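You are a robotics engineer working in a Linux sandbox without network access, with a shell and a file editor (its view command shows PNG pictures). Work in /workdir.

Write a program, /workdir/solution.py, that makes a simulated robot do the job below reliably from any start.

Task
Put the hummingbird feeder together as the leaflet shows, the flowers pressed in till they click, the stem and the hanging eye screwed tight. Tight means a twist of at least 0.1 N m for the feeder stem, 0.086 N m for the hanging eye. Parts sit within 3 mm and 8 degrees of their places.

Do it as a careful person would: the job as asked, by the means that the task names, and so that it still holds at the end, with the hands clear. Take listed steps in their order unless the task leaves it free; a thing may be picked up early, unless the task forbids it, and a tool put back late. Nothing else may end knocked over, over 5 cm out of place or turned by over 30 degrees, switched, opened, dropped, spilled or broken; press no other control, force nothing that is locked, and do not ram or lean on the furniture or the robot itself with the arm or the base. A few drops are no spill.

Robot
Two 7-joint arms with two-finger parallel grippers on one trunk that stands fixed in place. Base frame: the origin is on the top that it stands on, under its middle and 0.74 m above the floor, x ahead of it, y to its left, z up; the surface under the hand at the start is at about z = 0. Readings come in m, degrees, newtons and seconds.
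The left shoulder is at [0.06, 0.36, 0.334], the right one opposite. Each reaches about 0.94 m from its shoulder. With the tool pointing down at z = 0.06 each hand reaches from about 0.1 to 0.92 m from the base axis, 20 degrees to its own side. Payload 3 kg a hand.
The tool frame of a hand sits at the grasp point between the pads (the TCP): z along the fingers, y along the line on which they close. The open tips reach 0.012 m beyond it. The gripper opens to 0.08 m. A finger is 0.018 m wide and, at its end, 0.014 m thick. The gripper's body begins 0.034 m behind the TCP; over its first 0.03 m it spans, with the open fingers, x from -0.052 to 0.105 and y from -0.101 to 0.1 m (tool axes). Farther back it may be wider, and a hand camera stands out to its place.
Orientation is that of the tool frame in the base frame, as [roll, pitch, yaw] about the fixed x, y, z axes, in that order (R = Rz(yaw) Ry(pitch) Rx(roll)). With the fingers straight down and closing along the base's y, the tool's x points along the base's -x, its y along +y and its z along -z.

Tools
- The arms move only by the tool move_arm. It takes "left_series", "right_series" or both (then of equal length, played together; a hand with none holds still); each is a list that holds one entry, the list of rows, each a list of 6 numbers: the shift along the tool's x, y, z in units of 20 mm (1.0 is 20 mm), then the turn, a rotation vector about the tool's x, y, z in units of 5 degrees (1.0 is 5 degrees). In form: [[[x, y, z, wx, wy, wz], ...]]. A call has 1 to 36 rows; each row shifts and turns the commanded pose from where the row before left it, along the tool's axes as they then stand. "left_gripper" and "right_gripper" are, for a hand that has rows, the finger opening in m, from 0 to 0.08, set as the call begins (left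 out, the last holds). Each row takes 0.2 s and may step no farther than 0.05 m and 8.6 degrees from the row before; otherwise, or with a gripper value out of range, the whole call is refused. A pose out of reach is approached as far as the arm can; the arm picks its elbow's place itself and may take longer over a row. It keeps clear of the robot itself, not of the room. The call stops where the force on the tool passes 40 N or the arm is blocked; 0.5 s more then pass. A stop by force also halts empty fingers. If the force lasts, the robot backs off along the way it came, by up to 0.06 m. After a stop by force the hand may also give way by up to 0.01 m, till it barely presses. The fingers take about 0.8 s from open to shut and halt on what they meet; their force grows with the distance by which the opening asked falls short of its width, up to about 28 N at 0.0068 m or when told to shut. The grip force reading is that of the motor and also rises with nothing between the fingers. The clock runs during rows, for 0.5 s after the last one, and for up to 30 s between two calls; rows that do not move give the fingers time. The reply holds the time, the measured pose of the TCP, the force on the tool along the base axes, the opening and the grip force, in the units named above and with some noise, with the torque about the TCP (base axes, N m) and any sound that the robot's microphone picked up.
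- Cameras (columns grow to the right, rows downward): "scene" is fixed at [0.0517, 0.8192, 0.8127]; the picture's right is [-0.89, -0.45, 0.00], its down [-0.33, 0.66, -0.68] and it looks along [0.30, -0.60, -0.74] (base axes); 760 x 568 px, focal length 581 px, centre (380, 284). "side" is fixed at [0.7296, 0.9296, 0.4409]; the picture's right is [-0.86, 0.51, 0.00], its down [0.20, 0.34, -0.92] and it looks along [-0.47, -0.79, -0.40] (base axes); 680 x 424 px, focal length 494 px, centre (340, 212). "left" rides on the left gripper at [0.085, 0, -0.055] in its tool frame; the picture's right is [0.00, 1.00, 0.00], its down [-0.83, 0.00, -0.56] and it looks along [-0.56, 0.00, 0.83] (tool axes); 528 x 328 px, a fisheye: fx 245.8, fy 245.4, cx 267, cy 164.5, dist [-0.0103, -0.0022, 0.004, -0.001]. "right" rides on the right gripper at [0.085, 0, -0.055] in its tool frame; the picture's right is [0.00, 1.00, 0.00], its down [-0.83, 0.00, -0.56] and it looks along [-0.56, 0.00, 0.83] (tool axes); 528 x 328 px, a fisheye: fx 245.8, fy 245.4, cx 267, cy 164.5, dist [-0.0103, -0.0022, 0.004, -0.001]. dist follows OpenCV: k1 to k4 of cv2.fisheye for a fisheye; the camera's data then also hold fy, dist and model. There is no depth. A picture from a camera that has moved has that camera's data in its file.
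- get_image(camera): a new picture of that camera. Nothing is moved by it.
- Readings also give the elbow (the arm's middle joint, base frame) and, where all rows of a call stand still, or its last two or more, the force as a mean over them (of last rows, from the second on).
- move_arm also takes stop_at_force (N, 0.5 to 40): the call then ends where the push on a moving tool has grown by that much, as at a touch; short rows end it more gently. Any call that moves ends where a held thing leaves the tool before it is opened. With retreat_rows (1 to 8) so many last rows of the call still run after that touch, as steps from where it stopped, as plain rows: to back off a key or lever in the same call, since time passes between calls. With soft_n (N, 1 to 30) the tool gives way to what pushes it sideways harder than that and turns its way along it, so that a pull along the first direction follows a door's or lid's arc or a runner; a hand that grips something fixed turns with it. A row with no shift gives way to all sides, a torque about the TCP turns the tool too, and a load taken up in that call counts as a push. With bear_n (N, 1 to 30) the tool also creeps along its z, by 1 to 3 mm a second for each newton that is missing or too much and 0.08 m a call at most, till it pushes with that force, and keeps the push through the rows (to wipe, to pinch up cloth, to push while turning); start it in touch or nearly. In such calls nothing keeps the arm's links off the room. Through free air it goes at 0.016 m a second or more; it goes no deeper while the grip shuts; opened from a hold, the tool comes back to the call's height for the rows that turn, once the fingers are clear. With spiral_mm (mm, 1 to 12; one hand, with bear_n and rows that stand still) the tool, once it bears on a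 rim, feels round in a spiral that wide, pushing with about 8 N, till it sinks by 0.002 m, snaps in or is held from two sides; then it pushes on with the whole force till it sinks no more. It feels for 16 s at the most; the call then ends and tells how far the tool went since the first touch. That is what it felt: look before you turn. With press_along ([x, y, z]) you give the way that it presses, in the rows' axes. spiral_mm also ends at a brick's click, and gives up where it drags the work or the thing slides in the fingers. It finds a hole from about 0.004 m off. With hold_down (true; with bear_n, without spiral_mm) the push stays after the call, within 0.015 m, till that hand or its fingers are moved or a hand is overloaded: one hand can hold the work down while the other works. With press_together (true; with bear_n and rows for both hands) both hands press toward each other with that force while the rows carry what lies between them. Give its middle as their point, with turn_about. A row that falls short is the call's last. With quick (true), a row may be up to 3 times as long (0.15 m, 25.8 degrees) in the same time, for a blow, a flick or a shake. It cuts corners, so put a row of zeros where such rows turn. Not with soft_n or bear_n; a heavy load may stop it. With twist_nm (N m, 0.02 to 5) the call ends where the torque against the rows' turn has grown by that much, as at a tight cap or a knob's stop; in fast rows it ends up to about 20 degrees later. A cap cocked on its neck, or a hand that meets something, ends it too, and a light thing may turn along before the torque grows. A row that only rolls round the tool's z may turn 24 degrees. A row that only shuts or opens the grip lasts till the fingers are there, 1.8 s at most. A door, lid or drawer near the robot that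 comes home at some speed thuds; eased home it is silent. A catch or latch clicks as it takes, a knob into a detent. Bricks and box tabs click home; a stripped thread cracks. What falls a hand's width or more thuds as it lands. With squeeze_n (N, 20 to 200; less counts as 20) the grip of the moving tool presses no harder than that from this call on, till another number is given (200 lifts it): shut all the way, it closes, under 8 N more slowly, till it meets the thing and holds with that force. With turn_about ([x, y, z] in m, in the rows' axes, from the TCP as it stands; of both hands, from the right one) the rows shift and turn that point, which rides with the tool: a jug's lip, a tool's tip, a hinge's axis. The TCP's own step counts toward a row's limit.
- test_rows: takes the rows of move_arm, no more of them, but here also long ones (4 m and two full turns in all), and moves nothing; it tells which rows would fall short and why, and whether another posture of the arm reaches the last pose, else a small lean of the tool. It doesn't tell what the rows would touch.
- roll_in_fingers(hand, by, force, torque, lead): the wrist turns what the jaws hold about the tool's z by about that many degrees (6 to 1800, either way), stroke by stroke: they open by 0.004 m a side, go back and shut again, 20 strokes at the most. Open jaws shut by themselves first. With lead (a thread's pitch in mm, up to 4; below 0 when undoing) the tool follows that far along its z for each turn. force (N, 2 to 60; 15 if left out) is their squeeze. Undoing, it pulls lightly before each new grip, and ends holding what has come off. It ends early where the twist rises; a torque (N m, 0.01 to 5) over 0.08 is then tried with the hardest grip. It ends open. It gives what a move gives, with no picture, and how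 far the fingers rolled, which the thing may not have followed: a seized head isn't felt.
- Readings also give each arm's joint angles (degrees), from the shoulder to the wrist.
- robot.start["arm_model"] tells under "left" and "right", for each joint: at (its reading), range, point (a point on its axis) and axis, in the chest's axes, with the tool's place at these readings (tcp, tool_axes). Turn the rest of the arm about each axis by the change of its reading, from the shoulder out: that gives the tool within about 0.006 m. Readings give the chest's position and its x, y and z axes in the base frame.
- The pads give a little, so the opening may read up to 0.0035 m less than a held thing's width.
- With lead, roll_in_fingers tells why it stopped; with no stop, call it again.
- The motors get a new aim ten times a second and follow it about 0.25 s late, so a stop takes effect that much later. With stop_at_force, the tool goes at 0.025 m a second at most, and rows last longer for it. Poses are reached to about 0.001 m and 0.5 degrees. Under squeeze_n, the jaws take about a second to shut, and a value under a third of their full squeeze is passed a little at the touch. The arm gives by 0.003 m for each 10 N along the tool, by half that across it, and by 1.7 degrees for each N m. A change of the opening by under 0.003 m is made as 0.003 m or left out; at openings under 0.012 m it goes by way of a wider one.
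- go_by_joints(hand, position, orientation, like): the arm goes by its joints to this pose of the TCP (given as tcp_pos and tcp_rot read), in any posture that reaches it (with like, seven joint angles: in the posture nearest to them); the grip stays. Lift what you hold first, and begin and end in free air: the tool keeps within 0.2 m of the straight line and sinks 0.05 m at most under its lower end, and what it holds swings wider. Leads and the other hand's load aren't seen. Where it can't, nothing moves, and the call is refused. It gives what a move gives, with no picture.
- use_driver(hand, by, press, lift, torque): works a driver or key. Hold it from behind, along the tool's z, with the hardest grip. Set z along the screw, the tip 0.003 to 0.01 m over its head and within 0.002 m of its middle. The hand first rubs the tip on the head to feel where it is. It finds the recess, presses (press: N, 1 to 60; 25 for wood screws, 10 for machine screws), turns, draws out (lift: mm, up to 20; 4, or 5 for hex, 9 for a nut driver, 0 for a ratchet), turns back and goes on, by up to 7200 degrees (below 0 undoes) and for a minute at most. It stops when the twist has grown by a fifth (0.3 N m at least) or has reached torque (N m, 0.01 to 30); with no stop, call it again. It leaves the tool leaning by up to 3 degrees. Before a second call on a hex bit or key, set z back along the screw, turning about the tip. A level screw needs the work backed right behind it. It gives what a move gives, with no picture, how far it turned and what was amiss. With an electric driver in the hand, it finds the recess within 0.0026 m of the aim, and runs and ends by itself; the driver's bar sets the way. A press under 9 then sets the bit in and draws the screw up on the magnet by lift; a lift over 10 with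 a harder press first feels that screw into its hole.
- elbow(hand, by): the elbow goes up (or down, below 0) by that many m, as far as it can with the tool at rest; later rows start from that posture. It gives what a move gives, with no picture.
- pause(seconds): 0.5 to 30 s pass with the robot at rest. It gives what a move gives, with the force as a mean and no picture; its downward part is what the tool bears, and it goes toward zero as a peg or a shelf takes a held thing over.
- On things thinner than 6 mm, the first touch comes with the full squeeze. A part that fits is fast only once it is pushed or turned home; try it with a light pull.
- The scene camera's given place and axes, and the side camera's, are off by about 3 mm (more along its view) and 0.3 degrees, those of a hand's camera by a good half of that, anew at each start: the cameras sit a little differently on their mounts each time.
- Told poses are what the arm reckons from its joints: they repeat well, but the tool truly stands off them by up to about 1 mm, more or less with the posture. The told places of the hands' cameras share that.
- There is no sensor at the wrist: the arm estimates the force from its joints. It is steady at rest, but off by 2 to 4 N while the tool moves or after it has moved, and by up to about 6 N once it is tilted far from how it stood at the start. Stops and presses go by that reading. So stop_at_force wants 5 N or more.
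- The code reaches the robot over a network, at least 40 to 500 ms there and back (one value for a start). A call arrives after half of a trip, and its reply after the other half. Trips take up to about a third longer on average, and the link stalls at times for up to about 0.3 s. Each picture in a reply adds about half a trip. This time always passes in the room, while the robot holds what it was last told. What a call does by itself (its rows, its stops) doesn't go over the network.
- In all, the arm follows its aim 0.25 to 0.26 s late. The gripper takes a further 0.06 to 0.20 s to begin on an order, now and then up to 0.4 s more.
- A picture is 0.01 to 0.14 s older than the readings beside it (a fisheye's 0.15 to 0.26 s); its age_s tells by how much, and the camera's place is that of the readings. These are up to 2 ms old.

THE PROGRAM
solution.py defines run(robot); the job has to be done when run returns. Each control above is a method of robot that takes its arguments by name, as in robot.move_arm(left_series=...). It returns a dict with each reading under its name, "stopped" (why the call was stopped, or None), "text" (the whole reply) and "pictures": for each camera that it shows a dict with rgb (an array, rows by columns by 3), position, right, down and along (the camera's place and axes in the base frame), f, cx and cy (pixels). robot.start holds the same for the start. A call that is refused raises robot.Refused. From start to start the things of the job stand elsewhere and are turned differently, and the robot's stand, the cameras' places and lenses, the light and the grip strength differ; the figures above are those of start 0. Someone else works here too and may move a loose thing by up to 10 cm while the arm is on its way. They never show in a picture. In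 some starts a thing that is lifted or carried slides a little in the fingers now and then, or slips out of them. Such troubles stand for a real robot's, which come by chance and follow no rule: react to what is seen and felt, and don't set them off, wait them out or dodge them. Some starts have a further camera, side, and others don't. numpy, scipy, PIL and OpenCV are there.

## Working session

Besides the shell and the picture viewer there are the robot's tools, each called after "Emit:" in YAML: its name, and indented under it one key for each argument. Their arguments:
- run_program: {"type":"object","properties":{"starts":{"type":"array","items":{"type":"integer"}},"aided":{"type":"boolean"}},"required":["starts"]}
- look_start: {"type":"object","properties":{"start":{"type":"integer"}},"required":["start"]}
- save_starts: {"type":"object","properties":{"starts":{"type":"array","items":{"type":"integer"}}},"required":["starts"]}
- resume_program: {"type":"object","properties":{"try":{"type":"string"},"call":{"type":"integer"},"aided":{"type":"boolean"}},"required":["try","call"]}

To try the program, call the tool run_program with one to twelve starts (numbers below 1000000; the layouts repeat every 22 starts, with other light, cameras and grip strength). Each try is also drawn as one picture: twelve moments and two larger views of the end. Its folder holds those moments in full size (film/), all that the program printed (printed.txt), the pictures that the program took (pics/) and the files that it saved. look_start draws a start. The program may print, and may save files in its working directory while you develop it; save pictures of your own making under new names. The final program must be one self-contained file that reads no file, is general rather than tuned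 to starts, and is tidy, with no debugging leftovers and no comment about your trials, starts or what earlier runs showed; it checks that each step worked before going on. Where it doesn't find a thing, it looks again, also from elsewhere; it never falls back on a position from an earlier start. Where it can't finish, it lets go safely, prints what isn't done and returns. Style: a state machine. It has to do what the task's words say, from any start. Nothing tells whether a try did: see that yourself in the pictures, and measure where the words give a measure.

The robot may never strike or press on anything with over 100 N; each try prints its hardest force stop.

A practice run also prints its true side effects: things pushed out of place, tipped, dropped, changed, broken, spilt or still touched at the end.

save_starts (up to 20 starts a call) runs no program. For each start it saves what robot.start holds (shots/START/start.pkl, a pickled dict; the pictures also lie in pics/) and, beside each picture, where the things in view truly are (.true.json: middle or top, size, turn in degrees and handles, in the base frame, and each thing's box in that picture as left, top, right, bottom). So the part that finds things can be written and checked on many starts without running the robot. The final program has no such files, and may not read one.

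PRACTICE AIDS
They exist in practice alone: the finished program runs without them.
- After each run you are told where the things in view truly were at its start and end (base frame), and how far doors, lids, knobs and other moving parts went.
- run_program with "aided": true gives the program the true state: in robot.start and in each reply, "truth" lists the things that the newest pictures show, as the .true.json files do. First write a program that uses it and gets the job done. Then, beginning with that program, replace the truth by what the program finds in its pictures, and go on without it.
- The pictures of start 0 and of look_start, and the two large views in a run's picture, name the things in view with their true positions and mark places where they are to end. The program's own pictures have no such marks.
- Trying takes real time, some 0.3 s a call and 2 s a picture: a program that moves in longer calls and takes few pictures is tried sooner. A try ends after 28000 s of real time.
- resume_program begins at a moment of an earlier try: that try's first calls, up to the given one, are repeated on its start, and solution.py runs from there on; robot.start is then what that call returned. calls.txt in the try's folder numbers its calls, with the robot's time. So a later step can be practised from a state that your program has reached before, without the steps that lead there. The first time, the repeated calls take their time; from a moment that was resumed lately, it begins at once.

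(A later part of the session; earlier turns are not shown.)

```bash
cd /workdir; cat runs/020_start4/log.txt | cut -c1-250; echo; cat runs/020_start1/log.txt | cut -c1-400
```

```text
[0 0s] [0.6015, -0.1579, 0.2907]
[24 33s] SURVEY -> CHOOSE  cpu 5
[24 33s] CHOOSE -> INSPECT  cpu 0
[31 53s] INSPECT -> FETCH ('feeder cover', array([0.11, 0.52, 0.01]), 'tilt 0') cpu 1
[35 63s]   fit | COVER d[ 1.67 -0.78  0.08] r[-0.1   0.05  0.18] sup[0.93 0.93 0.95] n[285 289 295]
[41 72s]   fit | COVER d[-0.58  0.2  -0.  ] r[ 0.02 -0.23  0.07] sup[0.8] n[164]
[41 72s] FETCH -> ALIGN left cpu 1
[49 86s]   fit | COVER d[-0.07 -0.1  -3.5 ] r[ 0.15 -0.07 -1.22] sup[0.8  0.77] n[163 150] | BASIN d[-0.5   2.06 -0.67] r[-0.04  0.04  0.04] sup[0.   0.73] n[  0 360]
[53 89s]   fit | COVER d[-0.01  0.01 -0.09] r[ 0.1   0.01 -0.03] sup[0.8  0.77] n[165 140] | BASIN d[-0.19 -0.9   0.53] r[ 0.01  0.01 -0.06] sup[0.73 0.9 ] n[ 19 309]
[54 91s] ALIGN -> INSERT  cpu 1
[55 94s] lowered [ 0.65 -0.15 -0.05] F [1.4 0.3 0.7] M [0.14 0.08 0.23] j7 -1 gap 33.3 stopped in row 2 (left hand): the force on the tool changed by as much as was asked; the c []
[61 99s]   fit | COVER d[0.8  0.06 0.05] r[-0.12 -0.01  0.1 ] sup[0.84 0.84] n[239 233] | BASIN d[ 0.65  0.25 -0.15] r[-0.08 -0.03  0.  ] sup[0.96 0.75] n[191 222]
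[61 99s] seat error [0.23 0.15 0.2 ] 0.17155440857581963
[61 99s] INSERT -> CHOOSE  cpu 0
[61 99s] CHOOSE -> INSPECT  cpu 0
[71 116s] INSPECT -> FETCH ('feeding flower', array([0.3 , 0.05, 0.01]), 'tilt 0') cpu 2
[77 131s]   fit | FLOWER d[-0.29 -0.06 -0.23] r[ 0.15 -0.14 -0.01] sup[0.93 0.98 0.89] n[ 88 118 106]
[83 140s]   fit | FLOWER d[-0.01  0.04 -0.19] r[ 0.79  0.42 -0.42] sup[0.5] n[31]
[83 140s] FETCH -> ALIGN right cpu 2
[90 150s]   fit | FLOWER d[-0.37 -0.34  0.32] r[ 0.77 -1.33  0.69] sup[0.57 0.43] n[34 20] | COVER d[ 0.57 -0.11 -0.34] r[0.13 0.09 0.31] sup[0.84 0.9 ] n[157 210]
[94 154s]   fit | FLOWER d[-0.29 -1.42  1.83] r[ 0.03  2.2  -0.18] sup[0.6 0. ] n[36  0] | COVER d[ 0.08 -0.16  0.15] r[ 0.06 -0.02 -0.15] sup[0.79 0.86] n[154 166]
[95 156s] ALIGN -> INSERT  cpu 1
[96 157s] lowered [ 0.11 -0.16 11.81] F [ 0.5 -1.1 -0.1] M [0.01 0.   0.06] j7 -15 gap 12.9 stopped in row 1 (right hand): the force on the tool changed by as much as was asked; the  []
[97 160s] bear 10 [0.31 0.04 4.41] F [-0.7 -3.8  9.9] M [ 0.17 -0.03  0.08] j7 -15 gap 12.9  ['heard: snap']
[98 162s] bear 15 [0.31 0.14 4.41] F [-3.3 -6.2 16.2] M [ 0.09 -0.02  0.05] j7 -15 gap 12.9  []
[99 164s] bear 20 [0.41 0.44 3.61] F [-2.1 -7.  20.1] M [0.12 0.03 0.12] j7 -15 gap 12.9  []
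[100 167s] bear 25 [0.41 0.54 3.61] F [-2.9 -9.1 24.8] M [0.1  0.07 0.13] j7 -15 gap 12.9  []
[101 169s] bear 30 [0.41 0.54 3.51] F [ -3.7 -11.3  29.4] M [0.11 0.09 0.15] j7 -15 gap 12.9  []
[107 175s]   fit | FLOWER d[0.69 2.51 2.91] r[-1.84 -0.13  0.52] sup[0.95 0.86] n[111  89] | COVER d[0.2  2.46 0.06] r[-0.    0.02  0.47] sup[0.93 0.95] n[240 207]
[107 175s] seat error [ 0.15 -0.34  2.86] 1.6949906114830577
[107 175s] INSERT -> CHOOSE  cpu 0
[107 175s] CHOOSE -> INSPECT  cpu 0
[115 190s] INSPECT SETBACK the feeding flower cannot be made out
[115 190s] RECOVER -> DONE  cpu 0

[0 0s] [0.5696, -0.0804, 0.2841]
[25 31s] SURVEY -> CHOOSE  cpu 7
[25 31s] CHOOSE -> INSPECT  cpu 0
[31 50s] INSPECT -> FETCH ('feeder cover', array([0.26, 0.42, 0.01]), 'tilt 0') cpu 1
[34 55s]   fit | COVER d[ 1.54 -0.8  -0.34] r[-0.41 -0.22 -0.05] sup[0.85 0.99 0.98] n[264 303 306]
[40 61s]   fit | COVER d[-0.46  0.48 -0.77] r[-0.82 -0.14 -0.73] sup[0.47] n[89]
[40 61s] FETCH -> ALIGN right cpu 1
[50 77s]   fit | COVER d[-0.05  0.09  1.46] r[-0.12  1.29  1.81] sup[0.56 0.46] n[105  89] | BASIN d[ 0.9   1.96 -0.16] r[ 0.13 -0.02  0.04] sup[0.9  0.47] n[103 224]
[54 80s]   fit | COVER d[-0.01  0.13 -0.2 ] r[ 0.22 -0.1  -1.01] sup[0.59 0.84] n[110 158] | BASIN d[-0.24 -0.24  0.25] r[-0.05 -0.1  -0.2 ] sup[0.69 0.59] n[115 228]
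[55 81s] ALIGN -> INSERT  cpu 2
[56 84s] lowered [ 0.23  0.34 -0.22] F [-0.2 -0.4 -2.1] M [ 0.09 -0.32  0.16] j7 -102 gap 33.5 stopped in row 2 (right hand): the force on the tool changed by as much as was asked; the  []
[62 88s]   fit | COVER d[ 0.63  0.37 -0.27] r[-0.   -0.34 -0.25] sup[0.95 0.87] n[272 230] | BASIN d[ 0.15 -0.01 -0.28] r[-0.01  0.05  0.01] sup[0.66 0.72] n[146 253]
[62 88s] seat error [ 0.53 -0.33  0.01] 0.3992556224857703
[62 88s] INSERT -> CHOOSE  cpu 0
[62 88s] CHOOSE -> INSPECT  cpu 0
[76 112s] INSPECT -> FETCH ('feeder stem', array([ 0.41, -0.12,  0.05]), 'tilt 0') cpu 3
[79 119s]   fit | STEM d[-0.63 -0.13  0.36] r[ 0.05 -0.01  0.03] sup[0.68 0.71 0.73] n[115  39 151]
[85 126s]   fit | STEM d[ 0.27 -0.58  1.38] r[ 0.4  -0.3   0.27] sup[0.76] n[174]
[85 126s] FETCH -> ALIGN right cpu 1
[91 134s]   fit | STEM d[-0.12  0.11 -0.42] r[-0.17 -0.02 -3.29] sup[0.81 0.78] n[189 183] | COVER d[ 1.21 -0.51 -0.48] r[-0.04 -0.1  -0.12] sup[0.76 0.93] n[217 267]
[95 136s]   fit | STEM d[-0.01  0.14 -0.13] r[-0.09 -0.11 -0.9 ] sup[0.79 0.9 ] n[182 248] | COVER d[-0.54 -0.05  0.35] r[ 0.   -0.06 -0.15] sup[0.73 0.87] n[191 254]
[96 137s] ALIGN -> INSERT  cpu 1
[97 139s] lowered [-0.17 -0.47  3.63] F [-1.8 -0.4  2.4] M [ 0.03 -0.29  0.03] j7 -37 gap 6.1 stopped in row 1 (right hand): the force on the tool changed by as much as was asked; the  []
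[98 140s] bear [-0.07 -0.57  3.53] F [-1.9 -0.9  4.1] M [ 0.02 -0.29  0.02] j7 -37 gap 6.1  []
[99 141s] turn30 [-0.07 -0.57  3.43] F [-1.4 -0.8  2.6] M [ 0.1  -0.48 -0.01] j7 -8 gap 6.1  []
[100 142s] turn30 [-0.07 -0.57  3.33] F [-0.5 -2.4  4.3] M [0.11 0.01 0.08] j7 22 gap 6.1  []
[101 144s] turn30 [-0.17 -0.47  3.23] F [-2.1 -1.7  5. ] M [ 0.14 -0.42  0.15] j7 51 gap 6.1  []
[102 170s] roll [-0.57  0.13  2.43] F [-0.8 -1.5 -1.2] M [0.27 0.01 0.05] j7 56 gap 13.0  ['fingers rolled: 360.0', 'strokes: 3']
[105 172s]   fit | STEM d[-1.35  0.21 -1.02] r[-0.27  0.35  2.  ] sup[0.76 0.89] n[221 255] | COVER d[-1.97  0.42 -0.25] r[  0.04   0.12 -14.7 ] sup[0.83 0.91] n[206 189]
[105 172s] seat error [ 0.02 -0.52  2.23] 0.2805704795975899
[106 198s] roll [-0.17 -0.17  1.33] F [-0.4 -1.  -0.5] M [ 0.03 -0.17  0.18] j7 58 gap 13.0  ['fingers rolled: 360.0', 'strokes: 3']
[109 200s]   fit | STEM d[-1.21 -0.3  -1.36] r[-0.26  0.13  4.99] sup[0.8  0.89] n[231 254] | COVER d[-1.47  0.09 -0.15] r[ -0.02   0.15 -15.26] sup[0.81 0.94] n[200 201]
[109 200s] seat error [-0.25 -0.55  1.79] 0.2584954169004622
[110 227s] roll [ 2.13 -0.17  2.13] F [-1.  -1.2 -0.7] M [ 0.12 -0.29  0.12] j7 60 gap 13.0  ['fingers rolled: 360.0', 'strokes: 3']
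[113 228s]   fit | STEM d[-0.77 -1.74 -2.28] r[ -0.11   0.03 -11.15] sup[0.77 0.87] n[221 252] | COVER d[-0.98 -1.72  0.04] r[ -0.11   0.15 -15.82] sup[0.79 0.93] n[197 171]
[113 228s] seat error [ 0.   -0.22  0.68] 0.234728040829262
[114 257s] roll [ 2.73 -1.47  3.63] F [-2.  -1.5 -0.2] M [ 0.1  -0.39  0.08] j7 60 gap 13.0  ['fingers rolled: 360.0', 'strokes: 3']
[117 258s]   fit | STEM d[-2.72 -4.21 -3.01] r[-0.14  0.31  2.3 ] sup[0.84 0.9 ] n[208 227] | COVER d[-3.26 -4.15  0.28] r[-0.15  0.1  -2.44] sup[0.7  0.67] n[175 168]
[117 258s] seat error [ 0.02 -0.33 -0.28] 0.15583004044522417
[123 263s]   fit | STEM d[-2.71 -3.88 -0.26] r[0.01 0.08 1.76] sup[0.83 0.84] n[197 245] | COVER d[-3.51 -4.11 -0.07] r[-0.11  0.    0.43] sup[0.69 0.59] n[174 104]
[123 263s] seat error [ 0.64 -0.44 -0.19] 0.15218837854317344
[123 263s] INSERT -> CHOOSE  cpu 1
[123 263s] CHOOSE -> INSPECT  cpu 0
[131 277s] INSPECT -> FETCH ('rain guard', array([0.46, 0.41, 0.04]), 'tilt 0') cpu 1
[134 284s]   fit | GUARD d[ 0.28 -0.69 -0.28] r[-0.32  0.1  -0.18] sup[0.97 0.97 0.97] n[112 112 112]
[140 291s]   fit | GUARD d[ 0.61 -0.03  0.07] r[-0.32 -0.18 -0.85] sup[0.77] n[82]
[140 291s] FETCH -> ALIGN left cpu 1
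[149 302s]   fit | GUARD d[-0.1   0.06  0.69] r[-0.13  0.13 -2.14] sup[0.73 0.54] n[77 21] | STEM d[-2.02 -4.09 -0.6 ] r[ 0.08  0.04 -0.64] sup[0.   0.82] n[  0 244]
[153 305s]   fit | GUARD d[ 0.13 -0.05 -0.64] r[ 0.23 -0.16 -0.53] sup[0.76 0.66] n[80 23] | STEM d[-0.91 -1.85 -0.34] r[ 0.   -0.01  0.14] sup[0.   0.87] n[  0 186]
[154 306s] ALIGN -> INSERT  cpu 1
[155 311s] lowered [0.27 0.03 2.62] F [4.4 0.8 3.3] M [-0.39  0.08  0.12] j7 8 gap 29.5 stopped in row 4 (left hand): the force on the tool changed by as much as was asked; the c []
[161 315s]   fit | GUARD d[-0.18  0.09  2.06] r[ 0.14  0.3  -1.06] sup[0.86 0.96] n[ 90 102] | STEM d[0.39 0.86 0.11] r[-0.01 -0.   -0.34] sup[0.48 0.85] n[20 92]
[161 315s] seat error [-0.3  -0.97  1.95] 0.24773154273553671
[161 315s] INSERT -> CHOOSE  cpu 0
[161 315s] CHOOSE -> INSPECT  cpu 0
[173 334s] INSPECT -> FETCH ('bead', array([0.63, 0.6 , 0.01]), 'tilt 0') cpu 1
[176 350s]   fit | BEAD d[-0.37 -0.05  0.13] r[-0.25 -0.78  0.55] sup[0.83 0.91 0.82] n[86 92 80]
[182 356s]   fit | BEAD d[-0.42 -0.72  1.71] r[-1.13 -1.15  0.42] sup[0.79] n[60]
[182 356s] FETCH -> ALIGN left cpu 13
[191 369s]   fit | BEAD d[-0.19  0.23  0.22] r[-2.64 -0.49 -0.93] sup[0.68 0.92] n[52 47] | STEM d[-0.    0.43 -0.18] r[-0.07  0.15  0.06] sup[0.76 0.75] n[73 82]
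[195 371s]   fit | BEAD d[ 0.16 -0.27 -0.42] r[ 3.28 -1.65  0.1 ] sup[0.77 0.59] n[60 35] | STEM d[-0.16  0.15 -0.23] r[-0.04  0.05  0.19] sup[0.72 0.63] n[55 69]
[196 372s] ALIGN -> INSERT  cpu 1
[197 375s] lowered [ 0.3   0.12 -0.03] F [1.  2.1 1.3] M [-0.16  0.08  0.24] j7 0 gap 22.7  []
[203 379s]   fit | BEAD d[0.29 0.54 4.97] r[ 0.29 -0.33 -0.44] sup[0.86 0.77] n[79 77] | STEM d[-0.3  -0.41  0.09] r[-0.06  0.12  0.3 ] sup[0.7  0.88] n[53 66]
[203 379s] seat error [-1.05  0.17  4.88] 0.42027108295260196
[203 379s] INSERT -> CHOOSE  cpu 0
[203 379s] CHOOSE -> INSPECT  cpu 0
[212 396s] INSPECT -> FETCH ('ant moat', array([0.26, 0.61, 0.01]), 'tilt 0') cpu 1
[215 400s]   fit | MOAT d[-0.34  0.82 -0.47] r[ 2.17 -0.95 -0.39] sup[0.97 0.98 0.9 ] n[223 310 325]
[221 407s]   fit | MOAT d[0.59 0.37 0.69] r[-2.14  0.92  2.75] sup[0.83] n[153]
[221 407s] FETCH -> ALIGN left cpu 1
[231 421s]   fit | MOAT d[-0.45 -0.02 -0.33] r[-0.01 -0.71  0.7 ] sup[0.79 0.68] n[143 104] | STEM d[0.89 0.09 1.27] r[ 0.07  0.02 -0.42] sup[0.8  0.83] n[68 69]
[235 424s]   fit | MOAT d[ 0.02 -0.11  0.06] r[-0.    0.25 -1.22] sup[0.79 0.91] n[140 116] | STEM d[ 0.27 -0.38  0.66] r[-0.1  -0.01  1.01] sup[0.89 0.72] n[65 51]
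[236 425s] ALIGN -> INSERT  cpu 1
[237 427s] lowered [ 0.48 -0.34  1.44] F [1.6 1.8 1.5] M [-0.12  0.24 -0.07] j7 -149 gap 51.5 stopped in row 2 (left hand): the force on the tool changed by as much as was asked; the c []
[243 432s]   fit | MOAT d[0.49 0.02 1.51] r[-0.21 -2.25  0.02] sup[0.83 0.71] n[237 232] | STEM d[-0.28 -0.06 -0.33] r[ 0.  0. -0.] sup[0.59 0.72] n[16 18]
[243 432s] seat error [0.84 1.05 1.86] 2.2357952593929054
[243 432s] INSERT -> CHOOSE  cpu 0
[243 432s] CHOOSE -> INSPECT  cpu 0
[253 449s] INSPECT -> CHOOSE ('feeding flower', array([ 0.17, -0.04,  0.01]), 'tilt 0') cpu 2
[253 449s] CHOOSE -> INSPECT  cpu 0
[259 459s] INSPECT -> CHOOSE ('feeding flower', array([0.48, 0.18, 0.01]), 'tilt 0') cpu 1
[259 459s] CHOOSE -> INSPECT  cpu 0
[265 468s] INSPECT -> FETCH ('hanging eye', array([0.46, 0.53, 0.01]), 'tilt 90') cpu 1
[268 472s]   fit | EYE d[-0.02  0.71 -0.62] r[ 0.13 -0.26 -0.65] sup[0.78 0.79 0.78] n[153 148 157]
[274 478s]   fit | EYE d[-0.11  0.22  0.26] r[-0.98 -1.76  0.65] sup[0.66] n[65]
[274 478s] FETCH -> HAND_OVER left cpu 1
[274 478s] REFUSED go_by_joints was refused: it found no way there; nothing moved left [ 26.3  16.8 -42.9 147.6  31.   23.6  98.4] [ 37.  -9.  -7. 130.  56.  47. -97.]
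[281 490s]   fit | EYE d[-0.27  0.13 -1.1 ] r[-0.5  -1.07  0.05] sup[0.65 0.71] n[94 62]
[285 493s]   fit | EYE d[-0.08  0.69 -0.27] r[ 0.35  0.18 -0.06] sup[0.69 0.79] n[106  70]
[293 500s]   fit | EYE d[-0.03 -0.49  0.21] r[ 0.01  0.07 -1.24] sup[0.78 0.86] n[90 92]
[293 500s] HAND_OVER -> ALIGN  cpu 1
[300 512s]   fit | EYE d[ 0.05 -0.08 -0.19] r[1.5  0.16 1.91] sup[0.73 0.79] n[87 66] | STEM d[-0.05 -0.36 -0.56] r[ 0.    0.   -0.02] sup[0.73 0.79] n[22 23]
[304 515s]   fit | EYE d[ 0.32 -0.49  0.19] r[ 0.85  1.08 -1.98] sup[0.77 0.37] n[85 31] | STEM d[-0.44 -0.02  0.1 ] r[-0. -0. -0.] sup[0.4  0.65] n[ 4 20]
[305 516s] ALIGN -> INSERT  cpu 1
[306 517s] lowered [ 0.51 -0.6   5.62] F [-1.  -2.2  2.5] M [ 0.24 -0.21 -0.01] j7 -34 gap 5.0 stopped in row 1 (right hand): the force on the tool changed by as much as was asked; the  []
[307 519s] bear [ 0.51 -0.4   5.72] F [-0.7 -3.3  4.5] M [ 0.22 -0.25  0.05] j7 -34 gap 5.0  []
[308 520s] turn30 [ 0.91 -0.3   5.52] F [-1.7 -0.7  5.1] M [-0.17  0.08  0.09] j7 -5 gap 5.0  []
[309 521s] turn30 [-0.29  0.1   5.82] F [-2.  -0.3  5.2] M [-0.03  0.22  0.07] j7 25 gap 5.0  []
[310 522s] turn30 [0.01 0.4  5.62] F [-0.6  0.5  4.3] M [0.45 0.18 0.03] j7 55 gap 5.4  []
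[311 569s] roll [ 0.31 -1.5   5.62] F [-2.3  1.2  0.5] M [-0.12 -0.35  0.06] j7 -121 gap 32.0  ['fingers rolled: 360.0', 'strokes: 3']
[314 570s]   fit | EYE d[-5.4  -2.53  0.54] r[-0.68  0.13 -1.54] sup[0.59 0.72] n[117 148] | STEM d[ 0.05 -1.19  0.08] r[ 0.01  0.   -0.01] sup[0.   0.22] n[0 2]
[314 570s] seat error [-0.44 -5.67  3.46] 0.738775439254959
[315 590s] roll [ 0.91 -1.8   3.82] F [-1.6  0.2 -0.4] M [-0.02 -0.49  0.03] j7 58 gap 40.7  ['fingers rolled: 360.0', 'strokes: 3']
[318 592s]   fit | EYE d[-1.79 -2.89  0.2 ] r[-0.09 -0.9   7.22] sup[0.59 0.7 ] n[117 143] | STEM d[-0.33  0.95 -0.  ] r[-0.01 -0.    0.  ] sup[0.  0.2] n[0 1]
[318 592s] seat error [ 3.22 -2.45  3.2 ] 0.8914842880633004
[319 630s] roll [-0.19 -2.    0.92] F [-0.5 -1.3  0.2] M [ 0.2  -0.27  0.14] j7 -72 gap 5.0 the grip shut on nothing ['fingers rolled: 269.0', 'strokes: 3']
[322 631s]   fit | EYE d[-0.86  2.6   2.18] r[ 3.38 -2.98  1.41] sup[0.18 0.84] n[12 46] | STEM d[ 0.6  -1.58  0.  ] r[ 0.01  0.   -0.  ] sup[0.   0.29] n[0 2]
[322 631s] seat error [-5.06  1.14  5.23] 4.455959569065984
[323 673s] roll [-1.29 -1.8   0.62] F [-1.2  1.4  1. ] M [-0.17 -0.3   0.11] j7 -161 gap 32.0  ['fingers rolled: 360.0', 'strokes: 4']
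[326 674s]   fit | EYE d[-1.23  0.34 -0.85] r[  4.81  -0.24 -24.48] sup[0.26 0.8 ] n[ 47 101] | STEM d[0. 0. 0.] r[ 0.  0. -0.] sup[0. 0.] n[0 0]
[326 674s] seat error [-1.84 -0.29  2.21] 4.740594484321236
[332 678s]   fit | EYE d[-1.93 -1.38  0.78] r[ 4.52  2.49 -7.51] sup[0.32 0.57] n[ 50 113] | STEM d[0. 0. 0.] r[ 0.  0. -0.] sup[0. 0.] n[0 0]
[332 678s] seat error [-0.79 -2.42  0.85] 5.127609377192762
[332 678s] INSERT -> CHOOSE  cpu 1
[332 678s] CHOOSE -> FINISH  cpu 0
[332 678s] FINISH -> DONE  cpu 0
```

```bash
cd /workdir; wc -l src/*.py; cat tmp/build.sh
```

```text
   119 src/a_head.py
   105 src/b_kin.py
   205 src/c_shapes.py
   262 src/d_vision.py
   142 src/e_room.py
   152 src/f_plan.py
   131 src/g_parts.py
   255 src/h_find.py
   192 src/i_world.py
    77 src/k_arms.py
   122 src/m_rig.py
   243 src/n_choose.py
   281 src/p_job.py
  2286 total
#!/bin/bash
# usage: build.sh [extra files] -> solution.py ; SNAP="try call" embeds the state saved at that call
cd /workdir; cat src/[a-y]_*.py "$@" > solution.py
if [ -n "$SNAP" ]; then python - $SNAP >> solution.py <<'PY'
import sys,pickle,zlib,base64
f=open(f'/workdir/runs/{sys.argv[1]}/events.pkl','rb'); got=None
try:
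    while True:
        n,tag,b=pickle.load(f)
        if n==int(sys.argv[2]) and tag.startswith('state') and (len(sys.argv)<4 or sys.argv[3] in tag) and got is None: got=(tag,b)
except EOFError: pass
print('SNAP =',(int(sys.argv[2]),base64.b64encode(zlib.compress(got[1])).decode())); print(got[0],file=sys.stderr)
PY
fi
python -m py_compile solution.py && wc -l solution.py
```

```bash
cd /workdir; cat src/a_head.py src/g_parts.py
```

```text
"""Assembles the hummingbird feeder of the leaflet with two arms and their hand cameras."""
import copy
from enum import Enum, auto
from functools import lru_cache
from itertools import product

import cv2
import numpy as np
from scipy import ndimage
from scipy.linalg import block_diag
from scipy.spatial import ConvexHull
from scipy.spatial.transform import Rotation

HANDS = ("left", "right")
OTHER = {"left": "right", "right": "left"}
UP = np.array([0.0, 0.0, 1.0])
MM = 0.001


class Setback(Exception):
    """A step did not work out; the state machine decides what to try next."""


# --------------------------------------------------------------------------------------------
# Poses (4 x 4 matrices; metres and degrees)
# --------------------------------------------------------------------------------------------

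def unit(v):
    v = np.asarray(v, float)
    return v / np.maximum(np.linalg.norm(v, axis=-1, keepdims=True), 1e-12)


def pose(position=(0, 0, 0), rotation=np.eye(3)):
    T = np.eye(4)
    T[:3, :3] = rotation
    T[:3, 3] = position
    return T


def shift(x=0.0, y=0.0, z=0.0):
    return pose((x, y, z))


def turn(axis, degrees):
    """Turn about x, y or z (0, 1, 2); an array of angles gives a stack of poses."""
    a = np.radians(degrees)
    T = np.zeros(np.shape(a) + (4, 4))
    i, j = (axis + 1) % 3, (axis + 2) % 3
    T[..., axis, axis] = T[..., 3, 3] = 1.0
    T[..., i, i] = T[..., j, j] = np.cos(a)
    T[..., j, i] = np.sin(a)
    T[..., i, j] = -np.sin(a)
    return T


def inv(T):
    out = np.zeros_like(T)
    out[..., :3, :3] = np.swapaxes(T[..., :3, :3], -1, -2)
    out[..., :3, 3] = -np.einsum("...ij,...j->...i", out[..., :3, :3], T[..., :3, 3])
    out[..., 3, 3] = 1.0
    return out


def apply(T, points):
    return np.asarray(points, float) @ np.swapaxes(T[..., :3, :3], -1, -2) + (
        T[:3, 3] if T.ndim == 2 else T[..., None, :3, 3])


def moved(T, by):
    """The pose shifted along the base axes."""
    return pose(by) @ T


def nudge(step):
    """The pose of a small step: three shifts, then a rotation vector in radians."""
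    return pose(step[:3], Rotation.from_rotvec(step[3:6]).as_matrix())


def rotvec(R):
    return Rotation.from_matrix(R).as_rotvec()


def roll_pitch_yaw(T):
    yaw = heading(T[:3, 0])
    R = turn(2, -yaw) @ T
    return [heading((R[1, 1], -R[1, 2])), heading((R[0, 0], -R[2, 0])), yaw]


def angle(a, b):
    return np.degrees(np.arccos(np.clip(np.sum(unit(a) * unit(b), axis=-1), -1, 1)))


def gap_between(A, B):
    """Distance (m) and angle (degrees) between two poses."""
    return (np.linalg.norm(A[:3, 3] - B[:3, 3]),
            np.degrees(np.linalg.norm(rotvec(A[:3, :3].T @ B[:3, :3]))))


def blend(A, B, share):
    R = A[:3, :3] @ Rotation.from_rotvec(share * rotvec(A[:3, :3].T @ B[:3, :3])).as_matrix()
    return pose(A[:3, 3] + share * (B[:3, 3] - A[:3, 3]), R)


def heading(v):
    return np.degrees(np.arctan2(v[1], v[0]))


def wrap(degrees, period=360.0):
    return (degrees + period / 2) % period - period / 2


def frame(position, z, y):
    """The pose with this z axis and a y axis as near to y as can be."""
    z = unit(z)
    x = unit(np.cross(y, z))
    return pose(position, np.stack([x, np.cross(z, x), z], axis=1))


DOWN = turn(1, 180.0)


# --------------------------------------------------------------------------------------------
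# The parts of the kit and the ways to hold them
# --------------------------------------------------------------------------------------------

class Grip:
    """The tool's pose in the frame of the part, the width between the pads, and a rating. With a
    fitting grip the part can be seated; it still holds if the tool stays back by spare."""

    def __init__(self, T, width, cost, fitting, spare):
        self.T, self.width, self.cost, self.fitting, self.spare = T, width, cost, fitting, spare

    def backed(self, by):
        return Grip(self.T @ shift(z=-by), self.width, self.cost + 80 * by, self.fitting, 0.0)


def grips(at, width, spins, leans, cost=0.0, fitting=False, back=None, spare=4, skew=np.eye(4)):
    """Grips that come down the z axis of the frame at (mm) and close along its y, spun about
    that z and leaning about that y. With back, the finger tips stay that far above its origin."""
    found = []
    for spin, lean in product(spins, leans):
        T = turn(1, lean) @ DOWN @ shift(z=-3 * MM * abs(np.sin(np.radians(lean))))
        if back is not None:
            T[2, 3] = (back + max(-12 * T[2, 2], -4) + 9 * abs(T[2, 0])) * MM
        T = pose(at[:3, 3] * MM, at[:3, :3]) @ turn(2, spin) @ T @ skew
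        found.append(Grip(T, width * MM, cost + 0.25 * (min(abs(lean), 60) / 45) ** 2, fitting,
                          spare * MM))
    return found


def orientations(period, step, most_tilt):
    """Turns that cover all the ways in which a part with this symmetry about z can lie."""
    count = int(41253 / step ** 2)
    tilts = np.degrees(np.arccos(np.linspace(1, -1, count)))
    leanings = (turn(2, np.arange(count) * 137.508) @ turn(1, tilts)
                @ turn(2, np.arange(count) * -137.508))[tilts <= most_tilt]
    rolls = turn(2, np.arange(0, max(period, 1), step))
    return (leanings[:, None] @ rolls).reshape(-1, 4, 4)


class Part:
    """A kind of part. Its outline is the same after a turn of period degrees about its z (0: any
    turn); twists are the turns that only its holes tell apart."""

    def __init__(self, name, shape, period, holds, step=15, most_tilt=180, twists=(), slide=0.0):
        self.name, self.shape, self.period, self.grips = name, shape, period, holds
        self.turns = orientations(period, step, most_tilt)[:, :3, :3].astype(np.float32)
        self.twists = twists
        self.slide = slide * MM
        self.cell = max(np.linalg.norm(s.corners - shape.middle, axis=1).max()
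                        for s in shape.solids) / 14
        self.dots = (thinned(np.concatenate([s.surface(self.cell) for s in shape.solids]),
                             0.8 * self.cell) - shape.middle).astype(np.float32)


ALL_ROUND, BOTH_WAYS, SIDES = range(0, 360, 15), (0, 180), (0, 90, 180, 270)
COARSE_ROUND = range(0, 360, 30)
FLIP = turn(0, 180)
BAR = shift(PERCH_BAR_X, 0, PERCH_BAR_Z)

PERCHES = Part("perch", PERCH, 360, [
    *grips(shift(z=PERCH_PEG), 12.2, BOTH_WAYS, range(-48, 49, 8), 0, True, 1.5, 8),
    *grips(shift(z=PERCH_PEG) @ FLIP, 8.3, SIDES, range(-90, 91, 15), 0.1, back=3.5),
    *grips(shift(z=26), 12.2, BOTH_WAYS, (-180, -150, -120, -90, -70, 70, 90, 120, 150), 0.4),
    *(grip for side in (-90, 90) for grip in grips(
        BAR @ turn(0, side), 5.8, range(0, 360, 45), range(-75, 76, 25), 0.3, back=6, spare=7)),
    *grips(BAR, 44, BOTH_WAYS, range(-180, 180, 20), 0.6, spare=9)])

FLOWERS = Part("feeding flower", FLOWER, 60, [
    *grips(shift(z=FLOWER_DISC), 13.4, ALL_ROUND, range(-50, 51, 10), fitting=True, back=0.8),
    *grips(shift(z=FLOWER_PEG) @ FLIP, 8, COARSE_ROUND, range(-90, 91, 15), 0.1, back=1),
    *grips(shift(z=FLOWER_DISC), 13.4, COARSE_ROUND, (-90, -70, 70, 90), 0.5, back=0.8)])

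COVERS = Part("feeder cover", COVER, 0, grips(
    shift(z=COVER_PLATE), 34, ALL_ROUND, range(-40, 41, 10), fitting=True, back=2), 7, 45,
    turn(2, np.arange(0, 90, 3)))

STEMS = Part("feeder stem", STEM, 0, [
    *grips(shift(z=STEM_TOP - 24), 5.8, ALL_ROUND, (0,), fitting=True),
    *grips(shift(z=STEM_COLLAR - 30), 11.6, ALL_ROUND, (-120, -105, -90, 90, 105, 120))], 5)

GUARDS = Part("rain guard", GUARD, 0, [
    *grips(shift(z=GUARD_DOME), 29.8, ALL_ROUND, (-48, 48), fitting=True, back=2),
    *grips(shift(z=GUARD_DOME), 29.8, ALL_ROUND, (-24, 0, 24), 1.0, True, 2)],
    most_tilt=0, slide=38)

BEADS = Part("bead", BEAD, 0, [
    *(grip for at in (np.eye(4), shift(z=BEAD_TOP) @ FLIP) for grip in grips(
        at, 24.8, COARSE_ROUND, (-20, 0, 20), fitting=at[2, 2] > 0, back=2)),
    *grips(shift(z=BEAD_TOP / 2), 24.8, COARSE_ROUND, (-90, -60, 60, 90), 0.3),
    *grips(shift(z=BEAD_TOP / 2) @ turn(0, 90), 18, (0,), COARSE_ROUND, 0.3)],
    twists=orientations(0, 12, 90), slide=20)

MOATS = Part("ant moat", MOAT, 0, [
    *grips(np.eye(4), 51.6, ALL_ROUND, range(-30, 31, 15), fitting=True, back=6),
    *grips(shift(z=MOAT_RIM) @ FLIP, 51.2, COARSE_ROUND, (-30, 0, 30), 0.1, back=10),
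    *grips(shift(z=14), 51.4, COARSE_ROUND, (-120, -90, -60, 60, 90, 120), 0.2)], slide=5)

EYES = Part("hanging eye", EYE, 180, [
    *grips(shift(z=EYE_NUT), 4.2, BOTH_WAYS, (0,), fitting=True, back=2.5),
    *grips(shift(z=EYE_NUT) @ FLIP, 24, COARSE_ROUND, range(-120, 121, 15), back=0.5),
    *grips(shift(z=EYE_RING_Z + 3), 4.2, BOTH_WAYS, (-90, -60, -30, 30, 60, 90), 0.5)])


class Step:
    """A step of the leaflet: the part goes to each of the places, given in the frame of the base
    (mm). It may be spun by these turns, and goes in by depth from where it first could touch."""

    def __init__(self, part, base, places, spins, depth, push=8.0, twist=None):
        self.part, self.base, self.spins = part, base, spins
        self.places = [pose(T[:3, 3] * MM, T[:3, :3]) for T in places]
        self.depth, self.push, self.twist = depth * MM, push, twist


ANY_SPIN = list(turn(2, np.arange(0, 360, 20)))
GUARD_SEAT = STEM_COLLAR - GUARD_DOME
BEAD_SEAT = GUARD_SEAT + GUARD_TOP
MOAT_SEAT = BEAD_SEAT + BEAD_TOP

STEPS = [
    Step(PERCHES, BASIN, [Q @ shift(SOCKET_RADIUS, 0, SOCKET_TOP - PERCH_PEG) for Q in QUARTERS],
         [np.eye(4)], PERCH_PEG),
    Step(COVERS, BASIN, [shift(z=BASIN_RIM)], QUARTERS, STUD_TOP - BASIN_RIM),
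    Step(FLOWERS, COVER, [Q @ shift(PORT_RADIUS, 0, COVER_PLATE - FLOWER_PEG) for Q in QUARTERS],
         ANY_SPIN, FLOWER_PEG, push=25),
    Step(STEMS, COVER, [shift(z=POST_TOP - BASIN_RIM)], ANY_SPIN, STUD_TOP - POST_TOP, twist=0.1),
    Step(GUARDS, STEM, [shift(z=GUARD_SEAT)], ANY_SPIN, STEM_TOP - GUARD_SEAT),
    Step(BEADS, STEM, [shift(z=BEAD_SEAT)], ANY_SPIN, STEM_TOP - BEAD_SEAT),
    Step(MOATS, STEM, [shift(z=MOAT_SEAT)], ANY_SPIN, STEM_TOP - MOAT_SEAT),
    Step(EYES, STEM, [shift(z=STEM_THREAD)], ANY_SPIN, STEM_TOP - STEM_THREAD, twist=0.086)]
```

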